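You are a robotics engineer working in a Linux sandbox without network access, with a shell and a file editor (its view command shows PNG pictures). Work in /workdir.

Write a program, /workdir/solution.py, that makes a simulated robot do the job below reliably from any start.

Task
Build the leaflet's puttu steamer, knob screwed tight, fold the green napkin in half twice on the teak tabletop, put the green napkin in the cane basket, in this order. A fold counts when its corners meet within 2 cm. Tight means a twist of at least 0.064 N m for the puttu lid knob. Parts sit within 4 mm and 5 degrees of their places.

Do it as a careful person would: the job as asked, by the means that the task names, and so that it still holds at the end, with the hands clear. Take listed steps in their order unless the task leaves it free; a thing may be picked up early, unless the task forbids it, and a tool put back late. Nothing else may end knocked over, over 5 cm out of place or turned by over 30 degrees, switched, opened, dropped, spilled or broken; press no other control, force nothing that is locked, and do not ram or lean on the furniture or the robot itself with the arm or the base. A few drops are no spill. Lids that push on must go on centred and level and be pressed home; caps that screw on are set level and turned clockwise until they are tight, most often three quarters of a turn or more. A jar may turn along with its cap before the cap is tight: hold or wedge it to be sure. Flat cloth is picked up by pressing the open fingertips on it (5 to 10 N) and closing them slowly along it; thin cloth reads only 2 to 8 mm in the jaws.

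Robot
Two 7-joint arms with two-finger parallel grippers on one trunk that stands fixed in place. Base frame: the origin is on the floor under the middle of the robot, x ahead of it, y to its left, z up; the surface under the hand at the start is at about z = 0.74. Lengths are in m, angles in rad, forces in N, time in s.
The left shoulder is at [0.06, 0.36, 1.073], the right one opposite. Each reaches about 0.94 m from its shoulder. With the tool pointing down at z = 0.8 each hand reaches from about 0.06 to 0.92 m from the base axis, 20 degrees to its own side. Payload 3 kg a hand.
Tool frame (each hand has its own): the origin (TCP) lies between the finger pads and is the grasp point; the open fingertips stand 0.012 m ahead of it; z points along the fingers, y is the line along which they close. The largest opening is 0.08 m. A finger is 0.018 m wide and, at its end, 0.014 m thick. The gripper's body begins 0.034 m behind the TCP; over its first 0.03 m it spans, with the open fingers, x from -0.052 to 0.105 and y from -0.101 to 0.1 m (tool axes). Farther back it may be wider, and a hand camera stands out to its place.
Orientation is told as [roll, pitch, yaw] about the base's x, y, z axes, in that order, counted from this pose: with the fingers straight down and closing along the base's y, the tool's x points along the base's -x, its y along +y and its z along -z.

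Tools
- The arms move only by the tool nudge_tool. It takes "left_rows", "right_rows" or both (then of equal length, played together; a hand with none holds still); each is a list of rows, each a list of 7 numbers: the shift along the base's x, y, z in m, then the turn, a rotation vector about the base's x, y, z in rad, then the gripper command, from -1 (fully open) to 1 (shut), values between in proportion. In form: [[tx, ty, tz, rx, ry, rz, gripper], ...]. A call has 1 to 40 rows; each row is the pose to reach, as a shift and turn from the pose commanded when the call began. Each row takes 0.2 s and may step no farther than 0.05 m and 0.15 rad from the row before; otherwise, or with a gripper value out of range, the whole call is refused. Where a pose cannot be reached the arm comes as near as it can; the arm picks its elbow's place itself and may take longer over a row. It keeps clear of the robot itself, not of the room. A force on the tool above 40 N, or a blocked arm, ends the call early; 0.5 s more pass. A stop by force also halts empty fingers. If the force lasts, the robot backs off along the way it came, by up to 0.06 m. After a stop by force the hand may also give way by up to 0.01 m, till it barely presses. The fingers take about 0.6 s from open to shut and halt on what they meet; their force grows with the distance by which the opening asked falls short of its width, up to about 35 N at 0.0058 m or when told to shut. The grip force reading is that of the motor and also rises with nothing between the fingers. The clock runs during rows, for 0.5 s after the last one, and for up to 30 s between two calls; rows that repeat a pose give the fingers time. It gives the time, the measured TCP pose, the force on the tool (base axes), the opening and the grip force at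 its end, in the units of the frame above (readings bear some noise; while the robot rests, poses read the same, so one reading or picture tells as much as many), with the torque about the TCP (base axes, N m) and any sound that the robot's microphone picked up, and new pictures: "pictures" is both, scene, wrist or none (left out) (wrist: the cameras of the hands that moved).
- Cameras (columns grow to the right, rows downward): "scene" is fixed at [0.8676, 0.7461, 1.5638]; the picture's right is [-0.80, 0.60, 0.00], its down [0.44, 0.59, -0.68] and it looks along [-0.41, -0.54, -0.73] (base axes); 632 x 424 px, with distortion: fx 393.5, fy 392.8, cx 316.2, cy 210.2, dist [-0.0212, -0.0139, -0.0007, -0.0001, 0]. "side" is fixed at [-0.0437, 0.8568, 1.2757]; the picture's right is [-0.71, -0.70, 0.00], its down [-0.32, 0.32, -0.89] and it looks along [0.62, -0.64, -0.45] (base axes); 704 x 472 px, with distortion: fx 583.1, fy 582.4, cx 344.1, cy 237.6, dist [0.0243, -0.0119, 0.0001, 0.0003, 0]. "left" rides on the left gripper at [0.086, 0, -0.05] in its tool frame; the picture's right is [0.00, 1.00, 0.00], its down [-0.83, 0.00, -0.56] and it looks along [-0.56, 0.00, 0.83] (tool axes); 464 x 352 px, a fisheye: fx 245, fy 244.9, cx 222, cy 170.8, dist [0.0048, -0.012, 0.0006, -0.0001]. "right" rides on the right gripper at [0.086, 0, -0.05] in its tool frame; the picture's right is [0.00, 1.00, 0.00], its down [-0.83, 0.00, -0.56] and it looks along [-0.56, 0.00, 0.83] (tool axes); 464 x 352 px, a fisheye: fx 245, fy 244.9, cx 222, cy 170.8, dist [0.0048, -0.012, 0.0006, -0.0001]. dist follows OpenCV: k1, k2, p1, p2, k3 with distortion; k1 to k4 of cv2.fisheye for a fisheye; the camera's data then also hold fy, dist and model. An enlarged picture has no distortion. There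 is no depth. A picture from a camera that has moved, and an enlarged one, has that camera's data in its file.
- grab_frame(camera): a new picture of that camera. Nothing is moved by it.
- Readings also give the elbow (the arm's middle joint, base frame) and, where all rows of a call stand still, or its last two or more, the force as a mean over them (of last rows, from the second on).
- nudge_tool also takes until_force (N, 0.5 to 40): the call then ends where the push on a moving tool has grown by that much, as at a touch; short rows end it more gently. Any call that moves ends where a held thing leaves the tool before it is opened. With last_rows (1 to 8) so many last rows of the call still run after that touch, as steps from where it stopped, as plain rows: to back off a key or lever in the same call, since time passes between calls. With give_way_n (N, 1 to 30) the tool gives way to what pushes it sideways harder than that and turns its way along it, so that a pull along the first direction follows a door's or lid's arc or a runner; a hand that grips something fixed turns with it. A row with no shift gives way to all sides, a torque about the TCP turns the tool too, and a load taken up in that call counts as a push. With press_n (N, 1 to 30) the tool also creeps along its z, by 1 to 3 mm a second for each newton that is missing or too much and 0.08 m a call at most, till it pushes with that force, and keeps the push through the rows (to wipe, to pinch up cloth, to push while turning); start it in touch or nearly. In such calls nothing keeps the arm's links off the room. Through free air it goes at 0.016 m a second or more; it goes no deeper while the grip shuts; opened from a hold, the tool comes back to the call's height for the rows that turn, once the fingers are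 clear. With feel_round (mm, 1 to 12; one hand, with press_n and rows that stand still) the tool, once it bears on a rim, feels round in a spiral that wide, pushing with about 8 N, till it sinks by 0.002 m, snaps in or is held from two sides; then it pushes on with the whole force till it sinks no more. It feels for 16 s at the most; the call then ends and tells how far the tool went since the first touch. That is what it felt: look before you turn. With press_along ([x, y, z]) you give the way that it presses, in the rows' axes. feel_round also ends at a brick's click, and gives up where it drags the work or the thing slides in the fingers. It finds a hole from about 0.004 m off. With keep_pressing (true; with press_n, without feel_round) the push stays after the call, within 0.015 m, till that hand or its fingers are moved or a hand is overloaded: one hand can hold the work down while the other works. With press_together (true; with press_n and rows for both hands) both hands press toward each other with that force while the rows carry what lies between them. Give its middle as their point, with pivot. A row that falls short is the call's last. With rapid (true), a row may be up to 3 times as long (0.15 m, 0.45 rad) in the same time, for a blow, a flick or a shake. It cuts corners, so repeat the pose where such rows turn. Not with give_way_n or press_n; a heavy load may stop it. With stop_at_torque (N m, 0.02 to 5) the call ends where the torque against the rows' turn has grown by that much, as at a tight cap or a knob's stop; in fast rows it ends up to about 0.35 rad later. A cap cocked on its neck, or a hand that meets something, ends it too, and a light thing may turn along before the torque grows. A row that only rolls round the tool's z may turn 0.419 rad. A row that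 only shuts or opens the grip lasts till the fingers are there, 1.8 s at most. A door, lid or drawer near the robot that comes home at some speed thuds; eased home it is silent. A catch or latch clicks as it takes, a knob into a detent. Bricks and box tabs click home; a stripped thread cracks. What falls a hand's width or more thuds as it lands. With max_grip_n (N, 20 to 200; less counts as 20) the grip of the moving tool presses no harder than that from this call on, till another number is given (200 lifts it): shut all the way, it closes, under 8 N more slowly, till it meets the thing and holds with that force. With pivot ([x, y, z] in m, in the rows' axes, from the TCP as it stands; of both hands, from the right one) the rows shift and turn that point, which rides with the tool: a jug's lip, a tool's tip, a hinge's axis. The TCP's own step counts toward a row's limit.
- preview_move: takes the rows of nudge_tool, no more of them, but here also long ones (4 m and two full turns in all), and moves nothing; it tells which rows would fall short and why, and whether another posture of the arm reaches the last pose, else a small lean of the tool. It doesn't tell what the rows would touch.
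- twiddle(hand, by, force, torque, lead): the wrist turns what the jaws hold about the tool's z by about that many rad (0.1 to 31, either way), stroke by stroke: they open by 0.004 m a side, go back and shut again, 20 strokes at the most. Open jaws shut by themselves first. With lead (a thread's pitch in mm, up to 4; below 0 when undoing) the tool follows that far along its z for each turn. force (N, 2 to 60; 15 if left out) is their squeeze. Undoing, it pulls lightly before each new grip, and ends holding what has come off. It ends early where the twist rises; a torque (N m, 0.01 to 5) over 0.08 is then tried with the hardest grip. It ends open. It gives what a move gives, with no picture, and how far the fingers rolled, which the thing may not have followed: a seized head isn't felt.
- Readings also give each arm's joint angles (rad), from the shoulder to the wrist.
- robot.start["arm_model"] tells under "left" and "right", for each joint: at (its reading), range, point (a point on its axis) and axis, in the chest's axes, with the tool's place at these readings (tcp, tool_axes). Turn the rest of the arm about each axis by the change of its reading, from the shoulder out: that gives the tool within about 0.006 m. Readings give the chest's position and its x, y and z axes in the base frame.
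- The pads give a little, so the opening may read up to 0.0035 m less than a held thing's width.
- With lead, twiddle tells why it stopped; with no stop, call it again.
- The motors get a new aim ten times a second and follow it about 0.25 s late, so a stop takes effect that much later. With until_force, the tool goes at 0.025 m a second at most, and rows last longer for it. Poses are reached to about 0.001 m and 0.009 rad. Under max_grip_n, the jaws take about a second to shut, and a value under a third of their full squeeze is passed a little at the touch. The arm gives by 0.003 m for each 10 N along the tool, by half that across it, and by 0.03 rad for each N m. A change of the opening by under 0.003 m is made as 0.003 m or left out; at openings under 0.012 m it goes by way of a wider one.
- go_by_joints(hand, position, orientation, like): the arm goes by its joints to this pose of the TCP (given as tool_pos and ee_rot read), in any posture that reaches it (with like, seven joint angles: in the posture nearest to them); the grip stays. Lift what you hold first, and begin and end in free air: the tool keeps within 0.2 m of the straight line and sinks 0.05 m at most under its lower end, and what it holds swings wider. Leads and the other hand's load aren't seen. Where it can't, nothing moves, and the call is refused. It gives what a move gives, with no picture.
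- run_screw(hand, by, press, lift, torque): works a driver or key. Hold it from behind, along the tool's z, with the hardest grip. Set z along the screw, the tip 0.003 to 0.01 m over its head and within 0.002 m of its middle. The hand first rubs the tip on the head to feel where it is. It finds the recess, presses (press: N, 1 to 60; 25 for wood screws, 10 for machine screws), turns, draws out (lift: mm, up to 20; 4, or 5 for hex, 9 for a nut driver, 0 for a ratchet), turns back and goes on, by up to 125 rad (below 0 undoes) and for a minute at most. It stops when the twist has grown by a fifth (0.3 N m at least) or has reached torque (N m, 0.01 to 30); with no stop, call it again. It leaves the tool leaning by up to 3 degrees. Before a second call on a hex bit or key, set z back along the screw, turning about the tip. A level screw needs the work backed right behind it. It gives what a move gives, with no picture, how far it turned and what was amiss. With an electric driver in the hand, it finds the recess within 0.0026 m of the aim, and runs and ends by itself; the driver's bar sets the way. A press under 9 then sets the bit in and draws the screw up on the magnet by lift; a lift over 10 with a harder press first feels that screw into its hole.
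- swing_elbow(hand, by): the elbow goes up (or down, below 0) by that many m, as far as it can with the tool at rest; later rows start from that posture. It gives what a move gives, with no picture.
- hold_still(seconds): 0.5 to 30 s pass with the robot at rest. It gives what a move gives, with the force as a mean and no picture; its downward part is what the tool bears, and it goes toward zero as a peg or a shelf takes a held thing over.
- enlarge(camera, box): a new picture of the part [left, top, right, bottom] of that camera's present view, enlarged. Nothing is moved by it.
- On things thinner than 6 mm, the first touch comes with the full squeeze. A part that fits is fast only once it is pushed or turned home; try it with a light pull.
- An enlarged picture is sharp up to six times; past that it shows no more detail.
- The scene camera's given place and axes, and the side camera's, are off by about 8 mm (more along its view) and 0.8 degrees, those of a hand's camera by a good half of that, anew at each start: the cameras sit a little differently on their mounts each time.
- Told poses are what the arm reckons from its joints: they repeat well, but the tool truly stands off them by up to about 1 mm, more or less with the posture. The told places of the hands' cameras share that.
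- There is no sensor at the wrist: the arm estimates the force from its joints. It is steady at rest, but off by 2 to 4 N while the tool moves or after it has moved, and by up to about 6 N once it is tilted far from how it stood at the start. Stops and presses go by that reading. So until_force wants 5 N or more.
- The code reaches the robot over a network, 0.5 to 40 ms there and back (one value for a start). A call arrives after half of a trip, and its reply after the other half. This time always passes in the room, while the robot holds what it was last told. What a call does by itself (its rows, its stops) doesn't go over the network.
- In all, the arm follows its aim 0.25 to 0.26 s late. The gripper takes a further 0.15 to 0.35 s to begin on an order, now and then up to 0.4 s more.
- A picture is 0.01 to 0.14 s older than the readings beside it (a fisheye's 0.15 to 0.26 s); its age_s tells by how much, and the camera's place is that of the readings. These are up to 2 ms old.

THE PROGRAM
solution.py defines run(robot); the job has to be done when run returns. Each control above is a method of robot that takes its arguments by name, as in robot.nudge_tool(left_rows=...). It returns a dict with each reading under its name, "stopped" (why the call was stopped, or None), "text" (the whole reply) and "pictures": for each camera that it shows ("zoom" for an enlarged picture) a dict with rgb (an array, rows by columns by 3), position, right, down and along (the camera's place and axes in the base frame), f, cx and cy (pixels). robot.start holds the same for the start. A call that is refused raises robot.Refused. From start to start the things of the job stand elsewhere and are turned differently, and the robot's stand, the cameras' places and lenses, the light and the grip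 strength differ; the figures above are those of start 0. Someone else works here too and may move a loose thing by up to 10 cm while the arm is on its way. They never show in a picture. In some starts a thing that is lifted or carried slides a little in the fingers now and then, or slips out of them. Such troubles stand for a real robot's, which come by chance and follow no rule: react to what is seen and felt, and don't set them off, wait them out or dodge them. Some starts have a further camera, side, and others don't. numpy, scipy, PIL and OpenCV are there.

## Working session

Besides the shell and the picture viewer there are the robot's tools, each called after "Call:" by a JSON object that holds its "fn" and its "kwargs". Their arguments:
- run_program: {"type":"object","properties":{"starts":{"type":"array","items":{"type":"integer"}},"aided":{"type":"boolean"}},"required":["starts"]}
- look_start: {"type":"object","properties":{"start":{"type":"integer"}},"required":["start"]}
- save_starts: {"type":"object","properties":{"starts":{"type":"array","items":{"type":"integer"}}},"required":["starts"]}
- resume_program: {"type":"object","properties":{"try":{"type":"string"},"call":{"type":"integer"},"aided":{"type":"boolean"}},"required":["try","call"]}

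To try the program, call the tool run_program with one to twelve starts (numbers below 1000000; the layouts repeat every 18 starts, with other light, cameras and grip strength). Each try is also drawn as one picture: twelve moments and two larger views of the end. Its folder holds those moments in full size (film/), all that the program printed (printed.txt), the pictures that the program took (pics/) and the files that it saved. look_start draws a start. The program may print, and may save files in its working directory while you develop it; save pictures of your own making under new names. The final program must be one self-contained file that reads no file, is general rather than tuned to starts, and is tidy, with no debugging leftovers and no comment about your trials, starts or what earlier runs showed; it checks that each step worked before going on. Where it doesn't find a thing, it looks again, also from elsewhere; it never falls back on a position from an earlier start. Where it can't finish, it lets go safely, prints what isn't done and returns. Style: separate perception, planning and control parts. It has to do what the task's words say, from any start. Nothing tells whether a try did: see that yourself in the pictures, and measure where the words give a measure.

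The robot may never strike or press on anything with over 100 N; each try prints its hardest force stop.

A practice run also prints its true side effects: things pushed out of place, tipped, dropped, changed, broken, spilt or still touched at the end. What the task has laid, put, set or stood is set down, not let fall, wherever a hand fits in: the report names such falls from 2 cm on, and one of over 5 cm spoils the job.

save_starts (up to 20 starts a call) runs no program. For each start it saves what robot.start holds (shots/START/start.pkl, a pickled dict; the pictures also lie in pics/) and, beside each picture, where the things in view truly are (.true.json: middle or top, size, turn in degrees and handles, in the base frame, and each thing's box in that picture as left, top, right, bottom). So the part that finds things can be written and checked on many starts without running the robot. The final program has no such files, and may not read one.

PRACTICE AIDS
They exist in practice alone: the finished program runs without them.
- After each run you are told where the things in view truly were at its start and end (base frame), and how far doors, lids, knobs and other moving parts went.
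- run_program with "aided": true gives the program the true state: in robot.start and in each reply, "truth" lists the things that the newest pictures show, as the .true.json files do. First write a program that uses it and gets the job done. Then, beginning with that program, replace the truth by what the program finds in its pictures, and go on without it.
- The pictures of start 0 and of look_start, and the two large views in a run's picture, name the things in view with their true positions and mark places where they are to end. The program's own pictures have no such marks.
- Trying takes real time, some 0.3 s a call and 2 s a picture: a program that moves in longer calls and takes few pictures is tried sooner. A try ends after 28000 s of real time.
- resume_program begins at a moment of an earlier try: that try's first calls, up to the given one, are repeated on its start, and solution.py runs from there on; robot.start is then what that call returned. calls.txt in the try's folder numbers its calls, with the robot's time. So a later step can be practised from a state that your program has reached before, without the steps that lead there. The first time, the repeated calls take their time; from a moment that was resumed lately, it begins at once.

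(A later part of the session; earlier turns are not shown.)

```bash
cd /workdir; cat src/44_grasps.py src/60_rig.py src/62_pilot.py
```

```text
# ---------------------------------------------------------------------------
# Planning: gripping and carrying the steamer's parts
# ---------------------------------------------------------------------------

BUILDER = LOOKER
STANDOFF = 0.06
SETTING_PITCHES = (-0.4, 0.68)
SEAT_HEIGHTS = {POT: 0.0, NOZZLE: 0.091, CUP: 0.117, SIEVE: 0.140, LID: 0.173, KNOB: 0.203}


@dataclass(frozen=True, eq=False)
class Grip:
    """A way to hold a part.

    `straight` is the tool's pose in the part's frame before it is pitched about the line on which the pads bear,
    which lies `depth` ahead of the TCP. The openings are those to come with, to ask for, and then to expect.
    """
    part: Part
    straight: Pose
    ready: float
    asked: float
    width: float
    depth: float = 0.006
    pitch: float = 0.0

    @property
    def tool(self):
        R = turn(vec(0, self.pitch, 0))
        return self.straight @ Pose((UP - R @ UP) * self.depth, R)

    @property
    def leftover_tilt(self):
        """How far from upright the part is when it is set down, since the gripper must stay off the table."""
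        return abs(self.pitch - np.clip(self.pitch, *SETTING_PITCHES))

    def turned(self, yaw, pitch=0.0):
        return replace(self, straight=frame(np.zeros(3), yaw) @ self.straight, pitch=pitch)


def axial_grip(part, height, *openings):
    return Grip(part, Pose(UP * height, FINGERS_DOWN), *openings)


AXIAL_GRIPS = {grip.part: grip for grip in (
    axial_grip(POT, 0.096, 0.018, FULL_OPENING, 0.038), axial_grip(NOZZLE, 0.040, 0.042, 0.0, 0.017),
    axial_grip(CUP, 0.050, 0.024, FULL_OPENING, 0.039), axial_grip(SIEVE, 0.028, 0.036, 0.0, 0.0123),
    axial_grip(LID, 0.0355, 0.038, 0.0, 0.0145), axial_grip(KNOB, 0.018, 0.046, 0.0, 0.0224, 0.0085))}
RIM_GRIPS = [Grip(CUP, Pose(vec(0.0415, 0, 0.058), turn(vec(0, 0.23, 0)) @ pointing_down(side * np.pi / 2)), 0.026, 0.0, 0.003, 0.003) for side in (-1, 1)]
MOST_PITCH = {POT: 0.2, NOZZLE: 0.4, CUP: 0.4, SIEVE: 0.4, LID: 0.2, KNOB: np.pi}


def backed(pose, distance=STANDOFF):
    return pose.shifted(-distance * pose.axis)


def all_grips(part):
    steps = int(MOST_PITCH[part] / 0.1 + 0.5)
    grips = [AXIAL_GRIPS[part].turned(yaw, 0.1 * step) for yaw in ALL_ROUND for step in range(-steps, steps + 1)]
    if part is CUP:
        grips += [grip.turned(yaw, pitch) for grip in RIM_GRIPS for yaw in ALL_ROUND[3:-2] for pitch in (-0.4, -0.2, 0, 0.2, 0.4, 0.6)]
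    return grips


def grasp_ease(space, poses, opening):
    """The ease of tool poses that are reached and left along the fingers, and the joint angles at them."""
    ease, joints = space.lone_ease(BUILDER, poses, opening)
    far_ease, far_joints = space.lone_ease(BUILDER, [backed(pose) for pose in poses], opening)
    return np.where(np.abs(joints - far_joints).max(axis=1) < 1, np.minimum(ease, far_ease), -1.0), joints


def plan_pick(space, part, pose, joints):
    """The grip by which the part, lying anyhow, can best be taken to be set down upright or nearer to upright."""
    grips = [grip for grip in all_grips(part) if (pose @ grip.tool).axis[2] < -0.45]
    if not grips:
        raise StepFailed(f"the {part.name} lies so that it cannot be gripped")
    tools = [pose @ grip.tool for grip in grips]
    ease, angles = grasp_ease(space, tools, max(grip.ready for grip in grips))
    merit = ease - 0.03 * np.abs(angles - joints).max(axis=1)
    for i in np.flatnonzero(ease > 0):
        fingertips = tools[i] @ np.array(list(itertools.product((-0.009, 0.009), (grips[i].ready / 2 + 0.014) * np.linspace(-1, 1, 5), [FINGERTIP])))
        room = min((fingertips[:, 2] - space.room.floor(fingertips)).min() + 0.001,
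                   hand_clearance([grips[i].tool], hand_boxes(grips[i].ready)[4:], part.surface)[0] - 0.002)
        merit[i] += min(room / 0.006, 1) - 5 * grips[i].leftover_tilt - 0.8 * abs(grips[i].pitch) if room > 0 else -np.inf
    merit[ease <= 0] = -np.inf
    if not np.isfinite(merit.max()):
        raise StepFailed(f"the hand has no room to take the {part.name}")
    return grips[np.argmax(merit)]


def stands_firm(room, part, pose):
    """Whether the part stands upright and well clear of the board's edge."""
    clear = room.on_board(pose.p, -0.012) or not room.on_board(pose.p, part.body.profile[0, 0] + 0.006)
    return clear and angle_between(pose.axis, UP) < 0.3 and abs(room.rise(pose.p)) < 0.01 and room.is_open_table(pose.p, 0.02)


def settled(room, part, pose):
    """The pose as seen, made exactly upright on the floor if the part stands firm."""
    if not stands_firm(room, part, pose):
        return pose
    rim = pose @ (UP * part.body.rims[0, 1])
    return frame(at_height(rim, room.floor(pose.p)), heading(pose.R[:, 0]))


def plan_centring(space, part, pose, joints):
    """Two grips a quarter turn apart, which between them draw the upright part onto the tool's axis; None without room."""
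    grips = [AXIAL_GRIPS[part].turned(yaw) for yaw in ALL_ROUND]
    ease, angles = grasp_ease(space, [pose @ grip.tool for grip in grips], grips[0].ready)
    arcs = [(first + way * np.arange(7)) % len(grips) for first in range(len(grips)) for way in (1, -1)]
    arcs = [arc for arc in arcs if ease[arc].min() > 0.15 and np.abs(np.diff(angles[arc], axis=0)).max() < 1]
    if not arcs:
        return None
    arc = max(arcs, key=lambda arc: ease[arc].min() - 0.1 * np.abs(angles[arc[0]] - joints).max())
    return grips[arc[0]], grips[arc[-1]]


def level_spots(space, part):
    """Free, level spots for the part on and about the board, with a merit for each and its distance from other things."""
    room = space.room
    x, y = (grid.ravel() for grid in np.meshgrid(room.front + np.arange(0.1, 0.36, 0.01), room.board.p[1] + np.arange(-0.16, 0.34, 0.01)))
    spots = np.c_[x, y, np.zeros(len(x))]
    spots[:, 2] = room.floor(spots)
    reach = norm((spots - space.arms[BUILDER].shoulder)[:, :2])
    apart = cKDTree(np.r_[space.points, room.napkin][:, :2]).query(spots[:, :2])[0]
    margin = max(part.radius, 0.05)
    even = room.on_board(spots, -margin) | ~room.on_board(spots, margin + 0.008)
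    merit = np.min([(apart - part.radius - 0.008) / (0.14 - 1.2 * part.radius), (reach - 0.33) / 0.08, (0.72 - reach) / 0.1, np.ones(len(spots))], axis=0)
    usable = even & room.is_open_table(spots, 0.09) & (merit > 0)
    if not usable.any():
        raise StepFailed(f"there is no free place for the {part.name}")
    return spots[usable], merit[usable], apart[usable]


def building_site(space):
    """A spot for the steamer that leaves room to take each part and, later, to fold the napkin."""
    spots, merit, apart = level_spots(space, POT)
    return spots[np.argmax(merit + 3 * (spots[:, 1] - space.room.board.p[1]).clip(None, 0.2) + apart)]


def free_spot(space, part, near):
    spots, merit, _ = level_spots(space, part)
    return spots[np.argmax(merit - norm(spots - near))]


def settings(grip, spot):
    """The tool poses that set the held part down on the spot, as upright as may be."""
    tools = [frame(np.zeros(3), yaw) @ replace(grip, pitch=np.clip(grip.pitch, *SETTING_PITCHES)).tool for yaw in ALL_ROUND]
    parts = [tool @ grip.tool.inverse() for tool in tools]
    lowest = (parts[0] @ grip.part.surface)[:, 2].min()
    return [tool.shifted(spot - at_height(part @ (UP * grip.part.height / 2), lowest)) for tool, part in zip(tools, parts)]


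def carrying_path(space, grip, start, goal, sweep, extra):
    """Up from the start, across and round by sweep, and down to over the goal, with extra height over what is needed."""
    unswept = Pose(goal.p, turn(-UP * sweep) @ goal.R)
    count = int(max(abs(sweep) / 0.4, norm(turn_vector(unswept.R @ start.R.T)) / 0.3, norm(level(goal.p - start.p)) / 0.08)) + 1
    poses = [start.blend(unswept, share).nudged(np.r_[0, 0, 0, UP * sweep * share]) for share in np.linspace(0, 1, count + 1)]
    cargo = np.concatenate([(grip.tool.inverse() @ grip.part.surface) @ pose.R.T for pose in poses])
    off_track = cKDTree(np.linspace(start.p, goal.p, 40)[:, :2]).query(space.points[:, :2])[0]
    under_cargo, under_hand = (space.points[off_track < reach, 2].max(initial=TABLE + BOARD.size[2]) for reach in (norm(cargo[:, :2]).max() + 0.02, 0.125))
    height = extra + max(under_cargo - cargo[:, 2].min() + 0.022, under_hand - 0.012, start.p[2] + 0.03, goal.p[2] + 0.03)
    path = [space.lifted(BUILDER, pose, height) for pose in poses]
    return [start.raised(0.025), *path, goal.raised(min(height - goal.p[2], 0.07))]


def plan_transfer(space, grip, start, goals):
    """The easiest of the goals for the tool, and the path by which to carry the held part to over it."""
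    arm = space.arms[BUILDER]
    ease, joints = grasp_ease(space, goals, grip.width)
    sweeps = arm.yaw(joints) - arm.yaw(arm.solve([start])[0])
    ranked = [i for i in np.argsort(0.15 * np.abs(sweeps) - ease) if ease[i] > 0]
    for i, extra in itertools.product(ranked[:8], (0.0, 0.04, 0.08)):
        path = carrying_path(space, grip, start, goals[i], sweeps[i], extra)
        if space.path_ease({BUILDER: path}, grip.width) > 0:
            return goals[i], path
    raise StepFailed(f"there is no way to carry the {grip.part.name} to its place")


# ---------------------------------------------------------------------------
# Control: the robot's calls
# ---------------------------------------------------------------------------

ROW_TIME = 0.2
MAX_ROWS = 40


class Rig:
    """The robot with its latest readings, moved by absolute poses."""

    def __init__(self, robot):
        self.robot = robot
        self.readings = dict(robot.start)
        chest = Pose(np.array(self.readings["chest position"]), np.array(self.readings["chest axes"]).T)
        self.arms = {hand: ArmModel(robot.start["arm_model"][hand], chest) for hand in HANDS}
        self.opening = {hand: FULL_OPENING if self.width(hand) > 0.02 else 0.0 for hand in HANDS}

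    def call(self, control, **arguments):
        try:
            reply = getattr(self.robot, control)(**arguments)
        except self.robot.Refused as refusal:
            raise StepFailed(f"{control} was refused: {refusal}") from refusal
        self.readings.update(reply)
        return reply

    def pose(self, hand):
        axes = Rotation.from_euler("xyz", self.readings[hand + "_ee_rot"]).as_matrix() @ FINGERS_DOWN
        return Pose(np.array(self.readings[hand + "_tool_pos"]), axes)

    def joints(self, hand):
        return np.array(self.readings[hand + "_joint angles"])

    def width(self, hand):
        return self.readings[hand + "_grip_width"]

    def force(self, hand):
        return np.array(self.readings[hand + "_wrist_force"])

    def wait(self, seconds):
        self.call("hold_still", seconds=seconds)

    def play(self, steps, go_on=False, **options):
        """Play {hand: [(pose, opening), ...]} and give the last reply; with go_on, a loss of what is held does not end it."""
        total, done = len(next(iter(steps.values()))), 0
        while True:
            rows = {}
            for hand, row_goals in steps.items():
                start = self.pose(hand)
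                rows[hand] = np.array([np.r_[pose.p - start.p, turn_vector(pose.R @ start.R.T), 1 - 2 * opening / FULL_OPENING]
                                       for pose, opening in row_goals[done:done + MAX_ROWS]])
                if done and norm(rows[hand][0, :3]) > 0.045:
                    return self.play({hand: [(self.pose(hand).blend(goals[done][0], 0.5), goals[done][1]), *goals[done:]]
                                      for hand, goals in steps.items()}, go_on, **options)
            turned = np.max([norm(r[:, 3:6]) for r in rows.values()], axis=0)
            count = int(np.argmax(turned > 2.8)) or len(turned)
            reply = self.call("nudge_tool", **{hand + "_rows": r[:count].tolist() for hand, r in rows.items()}, **options)
            lost = go_on and re.search(r"row (\d+).*left the tool", reply["stopped"] or "")
            done += int(lost[1]) if lost else count
            for hand, row_goals in steps.items():
                self.opening[hand] = row_goals[done - 1][1]
            if lost:
                reply["stopped"] = None
            if done == total or reply["stopped"] or "out of reach" in reply["text"]:
                return reply

    def follow(self, paths, speed=0.2, spin=0.6, rest=0, **options):
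        """Take the hands through their waypoints {hand: [pose, ...]} together."""
        steps = {hand: [] for hand in paths}
        legs = {hand: list(itertools.pairwise([self.pose(hand), *path])) for hand, path in paths.items()}
        for leg in zip(*legs.values()):
            seconds = max(max(norm(b.p - a.p) / speed, norm(turn_vector(b.R @ a.R.T)) / spin) for a, b in leg)
            count = max(1, int(np.ceil(seconds / ROW_TIME - 0.1)))
            for hand, (a, b) in zip(paths, leg):
                steps[hand] += [(a.blend(b, (i + 1) / count), self.opening[hand]) for i in range(count)]
        return self.play({hand: rows + rows[-1:] * rest for hand, rows in steps.items()}, **options)

    def glide(self, paths, within=0.003, **options):
        """As follow, but the hands have to arrive; a small miss is corrected."""
        for _ in range(3):
            reply = self.follow(paths, **options)
            paths = {hand: path[-1:] for hand, path in paths.items()}
            miss = max(max(norm(self.pose(hand).p - goal.p), 0.06 * norm(turn_vector(self.pose(hand).R @ goal.R.T)))
                       for hand, (goal,) in paths.items())
            if reply["stopped"] or miss < within or "out of reach" in reply["text"]:
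                break
        if reply["stopped"] or miss > 0.006:
            raise StepFailed(f"a hand did not get to its place ({reply['stopped'] or 'out of reach'})")

    def move(self, hand, *path, **options):
        return self.glide({hand: path}, **options)

    def swing(self, hand, pose):
        """Go to a pose in free air, by the joints where the arm has to change its posture."""
        joints, margin = (x[0] for x in self.arms[hand].solve([pose]))
        if margin < 0:
            raise StepFailed(f"the {hand} hand cannot reach {np.round(pose.p, 2)}")
        angles = Rotation.from_matrix(pose.R @ FINGERS_DOWN).as_euler("xyz")
        self.call("go_by_joints", hand=hand, position=pose.p.tolist(), orientation=angles.tolist(), like=joints.tolist())

    def jaws(self, hands, *openings, **options):
        """Take the fingers of the hands through the openings."""
        return self.play({hand: [(self.pose(hand), opening) for opening in openings] for hand in hands}, go_on=True, **options)


# ---------------------------------------------------------------------------
# Control: moving about the room and looking
# ---------------------------------------------------------------------------

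class Pilot:
    """Takes the hands from place to place and keeps the picture of the room."""

    def __init__(self, robot):
        self.rig, self.room, self.mount = Rig(robot), Room(), Mount()

    def space(self, without=()):
        return Space(self.rig.arms, self.room, without)

    def travel(self, hand, goal):
        """Go to the goal, straight if it is near and the way is free, else over everything and down on it from above."""
        rig, space = self.rig, self.space()
        if space.is_short_way(hand, rig.pose(hand), goal, rig.joints(hand)):
            rig.move(hand, goal, spin=0.7)
            return
        up, over = space.route(hand, rig.pose(hand), goal, rig.opening[hand])
        if norm(up.p - rig.pose(hand).p) > 0.005:
            rig.follow({hand: [up]})
        try:
            rig.swing(hand, over)
        except StepFailed:
            rig.swing(hand, space.parked(hand))
            rig.swing(hand, over)
        if norm(goal.p - rig.pose(hand).p) > 0.004:
            rig.move(hand, goal)

    def park(self, hand):
        place = self.space().parked(hand)
        if norm(self.rig.pose(hand).p - place.p) > 0.05:
            self.travel(hand, place)

    def lens(self):
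        return self.rig.call("grab_frame", camera=LOOKER)["pictures"][LOOKER]

    def picture(self, points=None, margin=0.0):
        """A picture from the looking hand, enlarged round the points if any are given."""
        rig = self.rig
        tool, opening = rig.pose(LOOKER), rig.width(LOOKER)
        if points is None:
            return View(rig.call("grab_frame", camera=LOOKER)["pictures"][LOOKER], tool, opening, self.mount)
        pixels = vec(self.lens["cx"], self.lens["cy"]) + self.lens["f"] * sight_angles(tool, points)
        border = self.lens["f"] * margin / norm(points.mean(axis=0) - tool @ CAMERA_MOUNT)
        box = np.array([pixels.min(axis=0) - border, pixels.max(axis=0) + border]).clip(0, self.lens["rgb"].shape[1::-1])
        return View(rig.call("enlarge", camera=LOOKER, box=box.astype(int).ravel().tolist())["pictures"]["zoom"], tool, opening, self.mount)

    def look(self, points, margin, distances, elevations, yaws=ALL_ROUND):
        self.park(other(LOOKER))
        self.travel(LOOKER, plan_look(self.space(), self.rig.joints(LOOKER), points, distances, elevations, yaws))
        self.rig.wait(0.5)
        return self.picture(points, margin)

    def look_round(self, points, margin, distances, elevations, count):
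        """Pictures of the points from so many different sides, or from as many as can be reached."""
        views, yaws = [], ALL_ROUND
        for _ in range(count):
            try:
                views.append(self.look(points, margin, distances, elevations, yaws))
            except StepFailed:
                if not views:
                    raise
                break
            yaws = yaws[np.abs(wrap(yaws - heading(points.mean(axis=0) - views[-1].told.p))) > 0.5 * count]
        return views

    def overlook(self):
        """Find the table and its furniture in one picture from high up, and give that picture."""
        self.park(other(LOOKER))
        for aim in (vec(0.56, 0.2, TABLE), vec(0.56, 0.35, TABLE), vec(0.56, 0.05, TABLE)):
            try:
                self.rig.swing(LOOKER, viewpoint(aim, 0.58, np.pi, 1.5, 0.1))
                self.rig.wait(0.5)
                view = self.picture()
                self.mount.cast = colour_cast(view)
                vars(self.room).update(vars(find_room(view)))
                return view
            except StepFailed as trouble:
                print(f"Looking over the table: {trouble}.")
        raise StepFailed("the table with the board and the basket cannot be made out")

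    def survey(self):
        """Find everything, and with the board as a gauge the true place of the hand's camera."""
        room, overview = self.room, self.overlook()
        views = self.look_round(room.board @ (BOARD.corners * (1.15, 1.5, 1)), 0.02, (0.42, 0.38, 0.46), (1.2, 1.35, 1.05), 3)
        board = fit({BOARD: room.board}, [overview, *views], (0.012, 0.008, 0.005, 0.003, 0.002, 0.0015), mount=self.mount)[BOARD]
        vars(room).update(vars(find_room(overview)), board=board)
        for part in (POT, LID, NOZZLE, CUP, SIEVE, KNOB):
            pose = find_part(part, views, room)
            if pose is not None:
                room.parts[part] = pose
        room.parts = fit({BOARD: board, **room.parts}, [overview, *views], FINE, mount=self.mount)
        room.board = room.parts.pop(BOARD)
        room.napkin = rough_napkin(overview)

    def search(self, part):
        """Look for a part ever farther from where it was last seen."""
        room = self.room
        first = room.parts[part].p if part in room.parts else room.board.p
        middles = [first, *sorted((vec(room.front + 0.24, y, TABLE) for y in np.arange(-0.2, room.ends[1] - 0.1, 0.25)), key=lambda p: norm(p - first))]
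        for middle, size in zip(middles, [0.15] + [0.24] * len(middles)):
            pose = find_part(part, self.look_round(middle + ring(size, 0, 8), 0.02, (0.38, 0.43, 0.33), (1.2, 1.35, 1.05), 2), room)
            if pose is not None:
                return pose
        raise StepFailed(f"the {part.name} is nowhere to be seen")

    def inspect(self, part, pose):
        """The part's pose as seen from close by, or None if it is not there."""
        middle = np.array([pose @ (UP * part.height / 2)])
        margin = 0.03 + (0.09 if part.handle else max(part.radius, part.height / 2))
        distances = 0.16 + part.height / 2 + vec(0, 0.03, 0.07, 0.12)
        views = self.look_round(middle, margin, distances, (1.15, 1.0, 1.3), 2)
        pose = find_part(part, views, self.room)
        if part is not KNOB or pose is None:
            return pose
        if right_way_up(pose, views) is None:
            yaws = heading(pose.axis) + np.add.outer((0, np.pi), (0, -0.25, 0.25, -0.45, 0.45)).ravel()
            views.append(self.look(middle, margin, distances, (0.65, 0.8), yaws))
            pose = refine(part, pose, views)[0]
        return right_way_up(pose, views) or pose

    def locate(self, part):
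        """Find the part, wherever it is now, and note its pose."""
        for attempt in range(3):
            if attempt or part not in self.room.parts:
                self.room.parts[part] = self.search(part)
            pose = self.inspect(part, self.room.parts[part])
            if pose is not None:
                self.room.parts[part] = pose
                return pose
        raise StepFailed(f"the {part.name} cannot be made out")
```

```bash
cd /workdir; cat src/64_steamer.py; cat dev/dbg.py; cat tmp/a_common.py tmp/e_b1.py; cat dev/exp.sh
```

```text
# ---------------------------------------------------------------------------
# Control: the steamer
# ---------------------------------------------------------------------------

TOUCH_FORCE = 6
SEAT_TOLERANCE = 0.0035
THREAD_TURNS, THREAD_PITCH = 3, 0.001
ROLL_SPEED = 0.7


class Builder:
    """Stacks the parts on one upright axis.

    Each part is drawn onto the tool's axis by two grips a quarter turn apart, and so is the pot; the height at
    which a part then comes to rest tells whether it is in its seat.
    """

    def __init__(self, pilot):
        self.pilot, self.rig, self.room = pilot, pilot.rig, pilot.room
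        self.stack, self.foot, self.grip, self.last_setting = [], None, None, None

    @property
    def tool(self):
        return self.rig.pose(BUILDER)

    @property
    def joints(self):
        return self.rig.joints(BUILDER)

    def locate(self, part):
        return settled(self.room, part, self.pilot.locate(part))

    def is_holding(self):
        width = self.rig.width(BUILDER)
        return self.grip is not None and width > 0.0005 and abs(width - self.grip.width) < 0.005

    def check_hold(self):
        if not self.is_holding():
            raise StepFailed(f"the {self.grip.part.name} is not in the fingers")

    def creep(self, goal):
        """Move slowly to the goal; tells whether a touch ended the move."""
        return bool(self.rig.follow({BUILDER: [goal]}, speed=0.022, until_force=TOUCH_FORCE)["stopped"])

    def press(self, force, rows=4):
        return self.rig.play({BUILDER: [(self.tool, self.rig.opening[BUILDER])] * rows}, press_n=force)

    def close(self, grip):
        self.grip = grip
        self.rig.jaws([BUILDER], grip.asked, grip.asked)
        if not self.is_holding():
            self.rig.jaws([BUILDER], grip.asked, grip.asked)
        self.check_hold()

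    def open(self, opening):
        self.rig.jaws([BUILDER], opening, opening)
        self.grip = None

    def withdraw(self):
        """Open the fingers, draw them off and open them wide."""
        if self.grip is not None:
            self.open(self.grip.ready if self.grip.asked else min(self.grip.ready, self.grip.width + 0.014))
        self.rig.follow({BUILDER: [backed(self.tool)]}, speed=0.12)
        self.rig.opening[BUILDER] = FULL_OPENING
        self.rig.follow({BUILDER: [self.pilot.space().lifted(BUILDER, self.tool, self.tool.p[2] + 0.02)]}, speed=0.04)

    def grasp(self, grip, pose):
        """Bring the fingers round the part that has this pose, and close them."""
        goal = pose @ grip.tool
        self.pilot.travel(BUILDER, backed(goal))
        self.open(grip.ready)
        self.rig.move(BUILDER, backed(goal, 0.04), within=0.001, speed=0.1)
        if self.creep(goal) and norm(self.tool.p - goal.p) > 0.004:
            raise StepFailed(f"the fingers ran into something on the way to the {grip.part.name}")
        self.close(grip)

    def bob(self):
        """Lift the held part off its support and stand it there again, so that it follows the fingers."""
        start = self.tool
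        self.rig.follow({BUILDER: [start.raised(0.003), start]}, speed=0.01)

    def grasp_centred(self, first, second, pose):
        self.grasp(first, pose)
        self.bob()
        self.open(first.ready)
        self.rig.move(BUILDER, Pose(self.tool.p, (pose @ second.tool).R), within=0.0006, spin=ROLL_SPEED)
        self.close(second)

    def carry(self, goals):
        """Carry the held part to over the easiest of the goals for the tool, and give that goal."""
        part = self.grip.part
        goal, path = plan_transfer(self.pilot.space([part]), self.grip, self.tool, goals)
        try:
            self.rig.move(BUILDER, path[0], speed=0.06)
            self.check_hold()
            self.rig.move(BUILDER, *path[1:], within=0.001, speed=0.16, spin=ROLL_SPEED)
        finally:
            self.room.parts[part] = self.tool @ self.grip.tool.inverse()
        self.check_hold()
        return goal

    def lower(self, goal):
        """Lower the held part till it bears; gives the tool's height over the goal."""
        if not self.creep(goal.raised(0.012)):
            self.rig.move(BUILDER, goal.raised(0.011), within=0.0004, speed=0.02)
        for _ in range(2):
            touched = self.rig.follow({BUILDER: [goal.raised(-0.012)]}, speed=0.012, until_force=TOUCH_FORCE)["stopped"]
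            if not touched or self.tool.p[2] < goal.p[2] + 0.006:
                break
        if touched:
            self.press(TOUCH_FORCE, 3)
        self.check_hold()
        self.room.parts[self.grip.part] = self.tool @ self.grip.tool.inverse()
        return self.tool.p[2] - goal.p[2]

    def set_down(self, spot=None):
        """Stand the held part on the spot, or on a free one near by."""
        if spot is None:
            spot = free_spot(self.pilot.space([self.grip.part]), self.grip.part, self.tool.p)
        self.lower(self.carry(settings(self.grip, spot)))
        self.withdraw()

    def clear_hand(self):
        """After a mishap: set down what is still held, and take the hand away."""
        if self.is_holding():
            self.set_down()
        else:
            self.withdraw()

    def relocate(self, part, pose, spot=None):
        self.grasp(plan_pick(self.pilot.space([part]), part, pose, self.joints), pose)
        self.set_down(spot)

    def take(self, part):
        """End up holding the part upright and on the tool's axis."""
        for _ in range(7):
            pose = self.locate(part)
            grips = stands_firm(self.room, part, pose) and plan_centring(self.pilot.space([part]), part, pose, self.joints)
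            try:
                if grips:
                    return self.grasp_centred(*grips, pose)
                self.relocate(part, pose)
            except StepFailed as trouble:
                print(f"Taking the {part.name}: {trouble}.")
                self.clear_hand()
        raise StepFailed(f"the {part.name} could not be taken")

    def centre_stack(self, top, pose):
        """Draw the top part of the stack onto the tool's axis, which becomes the steamer's."""
        foot = pose @ (UP * top.body.rims[0, 1])
        floor = self.room.floor(foot)
        for part in {top, *self.stack}:
            self.room.parts[part] = frame(at_height(foot, floor + SEAT_HEIGHTS[part]), heading(self.room.parts[part].R[:, 0]))
        grips = plan_centring(self.pilot.space([top, SIEVE] if top is CUP and SIEVE in self.stack else [top]), top, self.room.parts[top], self.joints)
        if grips is None:
            raise StepFailed("the hand has no room at the steamer")
        self.grasp_centred(*grips, self.room.parts[top])
        self.bob()
        self.foot = at_height(self.tool.p, floor)
        self.withdraw()

    def stand_pot(self):
        site = building_site(self.pilot.space([POT]))
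        self.relocate(POT, self.locate(POT), site)
        self.centre_stack(POT, self.room.parts[POT])

    def snap_cup(self):
        """Press the cup home, held as it is and then, if need be, with shut fingers on its floor."""
        snapped = "snap" in self.press(30, 7)["text"]
        if not snapped:
            self.press(TOUCH_FORCE)
            self.open(0.0)
            self.creep(self.tool.raised(-0.022))
            snapped = "snap" in self.press(30, 9)["text"]
        self.press(TOUCH_FORCE)
        if not snapped:
            raise StepFailed("the cup did not click onto the nozzle")

    def roll(self, point, angle, push=None):
        """Turn the tool at a point of the steamer's axis, anticlockwise for an angle above 0; pushing, it keeps its own height."""
        count = int(abs(angle) / 2.6) + 1
        start = heading(-self.tool.R[:, 0])
        for share in np.arange(1, count + 1) / count:
            axes = pointing_down(start + share * angle)
            if push is None:
                self.rig.move(BUILDER, Pose(point, axes), within=0.0012, spin=ROLL_SPEED)
            elif self.rig.follow({BUILDER: [Pose(at_height(point, self.tool.p[2]), axes)]}, spin=ROLL_SPEED, press_n=push)["stopped"]:
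                raise StepFailed("the hand was stopped while it turned the knob")

    def screw(self, axis, angle):
        """Turn the held knob down by the angle, stroke by stroke; the push keeps the lid from turning along."""
        arm, grip = self.rig.arms[BUILDER], self.grip
        while angle > 0.05:
            if self.joints[6] - arm.low[6] - 0.3 < min(angle, 1.0):
                point = at_height(axis, self.tool.p[2])
                self.open(grip.width + 0.012)
                self.rig.move(BUILDER, self.tool.raised(0.003))
                self.roll(point, min(arm.high[6] - 0.3 - self.joints[6], angle))
                self.close(grip)
            stroke = min(self.joints[6] - arm.low[6] - 0.3, angle)
            angle -= stroke
            self.roll(axis, -stroke, 15 if angle < 2 else 8)

    def tighten_knob(self, axis):
        """Screw the knob down till the cup turns along, which under the push takes well over the twist asked for."""
        grip, start = self.grip, self.tool.p[2]
        self.screw(axis, 2 * np.pi * THREAD_TURNS + 1.0)
        for _ in range(3):
            end, before = self.tool, self.room.parts[CUP]
            self.withdraw()
            views = self.pilot.look_round(np.array([before @ (UP * 0.05)]), 0.11, (0.24, 0.28), (1.0, 0.85, 1.15), 2)
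            self.room.parts[CUP] = with_handle(CUP, before, views)
            if angle_between(self.room.parts[CUP].R[:, 0], before.R[:, 0]) > 0.3:
                return
            self.grasp(grip, Pose(at_height(axis, end.p[2]), end.R) @ grip.tool.inverse())
            self.screw(axis, 4.0)
        sunk = start - self.tool.p[2]
        self.withdraw()
        if sunk < 0.7 * THREAD_TURNS * THREAD_PITCH:
            raise StepFailed("the knob does not screw down")

    def add(self, part):
        self.take(part)
        seat = self.foot + UP * (SEAT_HEIGHTS[part] + {CUP: 0.001, KNOB: THREAD_TURNS * THREAD_PITCH}.get(part, 0.0))
        goals = settings(self.grip, seat)
        goal = self.carry([Pose(goals[0].p, self.last_setting.R)] if part is KNOB else goals)
        height = self.lower(goal)
        if part is KNOB and SEAT_TOLERANCE < height < 0.01:
            self.rig.play({BUILDER: [(self.tool, self.grip.asked)] * 3}, press_n=8, feel_round=3)
            height = self.tool.p[2] - goal.p[2]
        if abs(height) > SEAT_TOLERANCE:
            raise StepFailed(f"the {part.name} came to rest {1000 * height:.0f} mm off the height of its seat")
        self.last_setting = goal
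        if part is KNOB:
            self.tighten_knob(self.tool.p)
            return
        if part is CUP:
            self.snap_cup()
        self.withdraw()

    def recover(self, part):
        """Get the part off the steamer, see how much of that still stands, and find its axis anew."""
        if not self.is_holding() and part is not POT:
            self.withdraw()
            pose = self.pilot.locate(part)
            if self.room.rise(pose.p) > 0.06:
                self.relocate(part, pose)
        else:
            self.clear_hand()
        while self.stack:
            top = CUP if self.stack[-1] is SIEVE else self.stack[-1]
            pose = self.pilot.locate(top)
            if angle_between(pose.axis, UP) < 0.2 and abs(self.room.rise(pose.p) - SEAT_HEIGHTS[top]) < 0.012 and top is not POT:
                return self.centre_stack(top, pose)
            del self.stack[self.stack.index(top):]

    def build(self):
        mishaps = 0
        while len(self.stack) < len(PARTS):
            part = PARTS[len(self.stack)]
            try:
                self.stand_pot() if part is POT else self.add(part)
                self.stack.append(part)
            except StepFailed as trouble:
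                print(f"Building the steamer: {trouble}.")
                mishaps += 1
                if mishaps > 7:
                    raise
                self.recover(part)


import builtins, pickle, time, json, os, sys, traceback
_trace=open('trace.txt','w')
np.set_printoptions(precision=4,suppress=True,linewidth=170)
_log=open('log.txt','w'); T0=time.time()
def log(*a): builtins.print(*a,file=_log,flush=True)
TRUTH={}
_call=Rig.call
def _note(r):
    for t in r.get('truth') or []: TRUTH[t['name']+('T' if 'top' in t else '')]=t
def call(s,control,**k):
    r=_call(s,control,**k); _note(r); s.ncall=getattr(s,'ncall',0)+1
    odd=[l for l in r['text'].split('\n') if not l.startswith(('time','left_','right_','chest','left joints allow','right joints allow','taken','stops so far')) and 'cx and cy' not in l]
    if odd: log('  #%d t=%s'%(s.ncall,s.readings['time']),control,' | '.join(odd)[:400])
    R=s.readings; hs=[h for h in HANDS if h+'_rows' in k or k.get('hand')==h] or ['left']
    builtins.print('#%d t=%s %s'%(s.ncall,R['time'],control),sys._getframe(1).f_code.co_name,'<'.join(f.name for f in traceback.extract_stack()[-7:-2][::-1]),{a:(len(b) if a.endswith('rows') else b) for a,b in k.items() if a not in('like','position','orientation','box')},*['%s p %s r %s w %s gf %s F %s'%(h[0],R[h+'_tool_pos'],R[h+'_ee_rot'],R[h+'_grip_width'],R[h+'_grasp_force'],R[h+'_wrist_force']) for h in hs],r['stopped'] or '',file=_trace,flush=True)
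    return r
Rig.call=call
def state(g,h,tag=''):
    r=g.readings; log(tag,h,'#%d'%g.ncall,'t',r['time'],'real %.0f'%(time.time()-T0),'p',g.pose(h).p,'rot',r[h+'_ee_rot'],'F',g.force(h),'w',g.width(h),'gf',r[h+'_grasp_force'],'q',np.round(g.joints(h),2))
def keep(name,v):
    v=pickle.loads(pickle.dumps({k:(x.p,x.R) if isinstance(x,Pose) else x for k,x in vars(v).items() if k not in('raw_colours','hidden','mount')}|{'error':v.mount.error,'cast':v.mount.cast,'truth':dict(TRUTH)}))
    pickle.dump(v,open(name+'.vw','wb'))
def _project(c,P):
    A=np.array([c['right'],c['down'],c['along']]); q=(np.array(P)-c['position'])@A.T
    return np.stack([c['cx']+c['f']*q[:,0]/q[:,2],c['cy']+c['f']*q[:,1]/q[:,2]],1)
_cams={}
def zoom_at(g,name,P,rad,cam='scene'):
    if cam not in _cams: _cams[cam]=g.robot.start['pictures'].get(cam) or g.call('grab_frame',camera=cam)['pictures'][cam]
    c=_cams[cam]; H,W=c['rgb'].shape[:2]; u=_project(c,np.array([P]))[0]; k=c['f']*rad/norm(np.array(P)-c['position'])
    try: p=g.call('enlarge',camera=cam,box=[int(x) for x in (max(0,u[0]-k),max(0,u[1]-k),min(W,u[0]+k),min(H,u[1]+k))])['pictures']['zoom']; cv2.imwrite(name+'.png',p['rgb'][:,:,::-1])
    except StepFailed: pass
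def guarded(f):
    def run(robot):
        import traceback
        P=Pilot(robot); P.rig.ncall=0; _note(robot.start)
        try: f(P)
        except Exception: log(traceback.format_exc())
        log('end t %s real %.0f'%(P.rig.readings['time'],time.time()-T0))
    return run
NAMES={POT:'puttu pot',NOZZLE:'steam nozzle',CUP:'puttu cup',SIEVE:'sieve disc',LID:'puttu cup lid',KNOB:'puttu lid knob'}
def tpose(S):
    t=TRUTH[NAMES[S]]; R=turn(UP*np.radians(t['yaw'])); c=np.array(t['centre'])
    return Pose(c-R@[.0245 if S is CUP else 0,0,S.height/2],R)
def tlog(tag,*Ss):
    for S in Ss:
        t=TRUTH[NAMES[S]]; log(' ',tag,S.name,'foot',tpose(S).p,'yaw',t['yaw'],'tilt',t['tilt'])
def cd(tag):
    if 'green napkin' not in TRUTH: return
    c=np.array(TRUTH['green napkin']['own_corners']); log(tag,'dist',{f'{i}{j}':round(1000*norm(c[i]-c[j])) for i,j in itertools.combinations(range(4),2)},c.tolist())
    return c
def draw_nap(N,view,truth=None,marks=()):
    P=N.plan; im=sample(view.rgb,view.project(P.grid))[:,:,::-1].copy(); I=lambda p:tuple(np.round(P.cells(np.array(p))).astype(int))
    for p,h in zip(N.outline,N.hem_likeness):
        cv2.circle(im,I(p),1,(255,80,0) if h>.3 else (0,0,0),-1)
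    for t in N.tips:
        if t.likeness>.3: cv2.putText(im,'%.2f'%t.likeness,I(t.p-.025*t.inward-[0,.02,0]),0,.7,(0,255,255),2)
        if t.likeness>.55:
            for w in (1,-1): cv2.circle(im,I(N.run(t.index,w*N.hem_length(t,w))),6,(255,0,255),2)
    if truth and 'green napkin' in truth:
      for i,c in enumerate(truth['green napkin']['own_corners']): cv2.circle(im,I(c),4,(0,0,255),-1); cv2.putText(im,'%d:%d'%(i,round(c[2]*1000-741)),I(np.array(c)+[.022,.004,0]),0,.6,(80,80,255),2)
    for m in marks: cv2.drawMarker(im,I(m),(255,255,0),0,22,2)
    cv2.putText(im,'%.2f'%N.share,(5,im.shape[0]-8),0,.8,(255,255,255),2)
    return im[::-1,::-1] if 0 else im
def restore(P,s):
    g=P.rig; R=P.room; D=SAVED[s]; TRUTH.update({k:v for k,v in D['truth'].items() if k not in TRUTH})
    P.mount.cast=np.array(D['cast']); P.mount.error=np.array(D['error'])
    t=TRUTH['teak tabletopT']['top']; R.front=t[0]-.39; R.ends=(t[1]-.7775,t[1]+.7775)
    def fp(n,off): t=TRUTH[n]; return frame(at_height(t['centre'],TABLE),np.radians(t['yaw']+off))
    R.board=fp('yellow prep board',90); R.basket=fp('cane basket',90); R.leaflet=fp('puttu steamer leaflet',90)@frame(vec(-.0965,0,0),0)
    R.parts={S:tpose(S) for S in PARTS if NAMES[S] in TRUTH}; c=np.array(TRUTH['green napkin']['corners']+TRUTH['green napkin']['own_corners']); R.napkin=c*[1,1,0]+[0,0,TABLE]
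def closeup(P,name,p,d=.2,el=.5,r=.06,yaws=ALL_ROUND):
    try: v=P.look(np.array([p]),r,(d,d+.04),(el,el+.15,el+.3),yaws); cv2.imwrite(name+'.png',v.rgb[:,:,::-1])
    except StepFailed as e: log('closeup',name,e)
def tcheck(tag,S,q):
    t=TRUTH.get(NAMES[S])
    if t and q is not None: log('  ',tag,S.name,'err',np.round(1000*(q@vec(.0245*(S is CUP),0,S.height/2)-t['centre']),1),'tilt %.0f/%d'%(np.degrees(angle_between(q.axis,UP)),t['tilt']),'true',t['centre'],t['yaw'])
    else: log('  ',tag,S.name,'NONE',t and t['centre'])
CNT=[0]; KEEP=[True]
_lr=Pilot.look
def _lk(P,*a,**k):
    v=_lr(P,*a,**k); CNT[0]+=1
    if KEEP[0]: keep('v%02d'%CNT[0],v)
    return v
Pilot.look=_lk
_insp=Pilot.inspect
def inspect(P,S,q):
    n=CNT[0]; r=_insp(P,S,q); tcheck('inspect v%d-%d #%d t%s'%(n+1,CNT[0],P.rig.ncall,P.rig.readings['time']),S,r); return r
Pilot.inspect=inspect
_low=Builder.lower
def lower(B,goal):
    h=_low(B,goal); log('   lower',B.grip.part.name,'h %.1f'%(1000*h),'dxy',np.round(1000*(B.tool.p-goal.p)[:2],1),'w',B.rig.width('left'),'F',B.rig.force('left')); tcheck('held',B.grip.part,B.room.parts[B.grip.part]); return h
Builder.lower=lower
_cl=Builder.close
def close(B,g):
    try: _cl(B,g)
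    finally: log('   close',g.part.name,'pitch %.1f'%g.pitch,B.rig.width('left'),g.width)
Builder.close=close
_add=Builder.add
def add(B,S):
    _add(B,S); B.pilot.picture(); log('ADDED',S.name,'#%d'%B.rig.ncall,'t',B.rig.readings['time'],'real %.0f'%(time.time()-T0),'foot',B.foot); tlog('on',*[x for x in B.stack+[S] if NAMES[x] in TRUTH])
Builder.add=add
_sc=Builder.screw
def screw(B,a,n):
    z=B.tool.p[2]; y=[TRUTH[NAMES[S]]['yaw'] for S in (KNOB,LID,CUP)]; _sc(B,a,n); log('   screw %.1f sunk %.1f'%(n,1000*(z-B.tool.p[2])),'yaws',y,[TRUTH[NAMES[S]]['yaw'] for S in (KNOB,LID,CUP)],'T',B.rig.readings['left_wrist_torque'])
Builder.screw=screw
def print(*a): log('PRINT',*a); builtins.print(*a)
@guarded
def run(P):
    import traceback
    P.survey(); log('mount',P.mount.error*1000,'front',P.room.front)
    for S in PARTS: tcheck('survey',S,P.room.parts.get(S))
    B=Builder(P)
    try: B.build()
    except Exception: log(traceback.format_exc())
#!/bin/bash
# solution.py = all sources + debug helpers + experiment from stdin
cd /workdir; cat src/*.py dev/dbg.py - > solution.py; python3 -m py_compile solution.py
```

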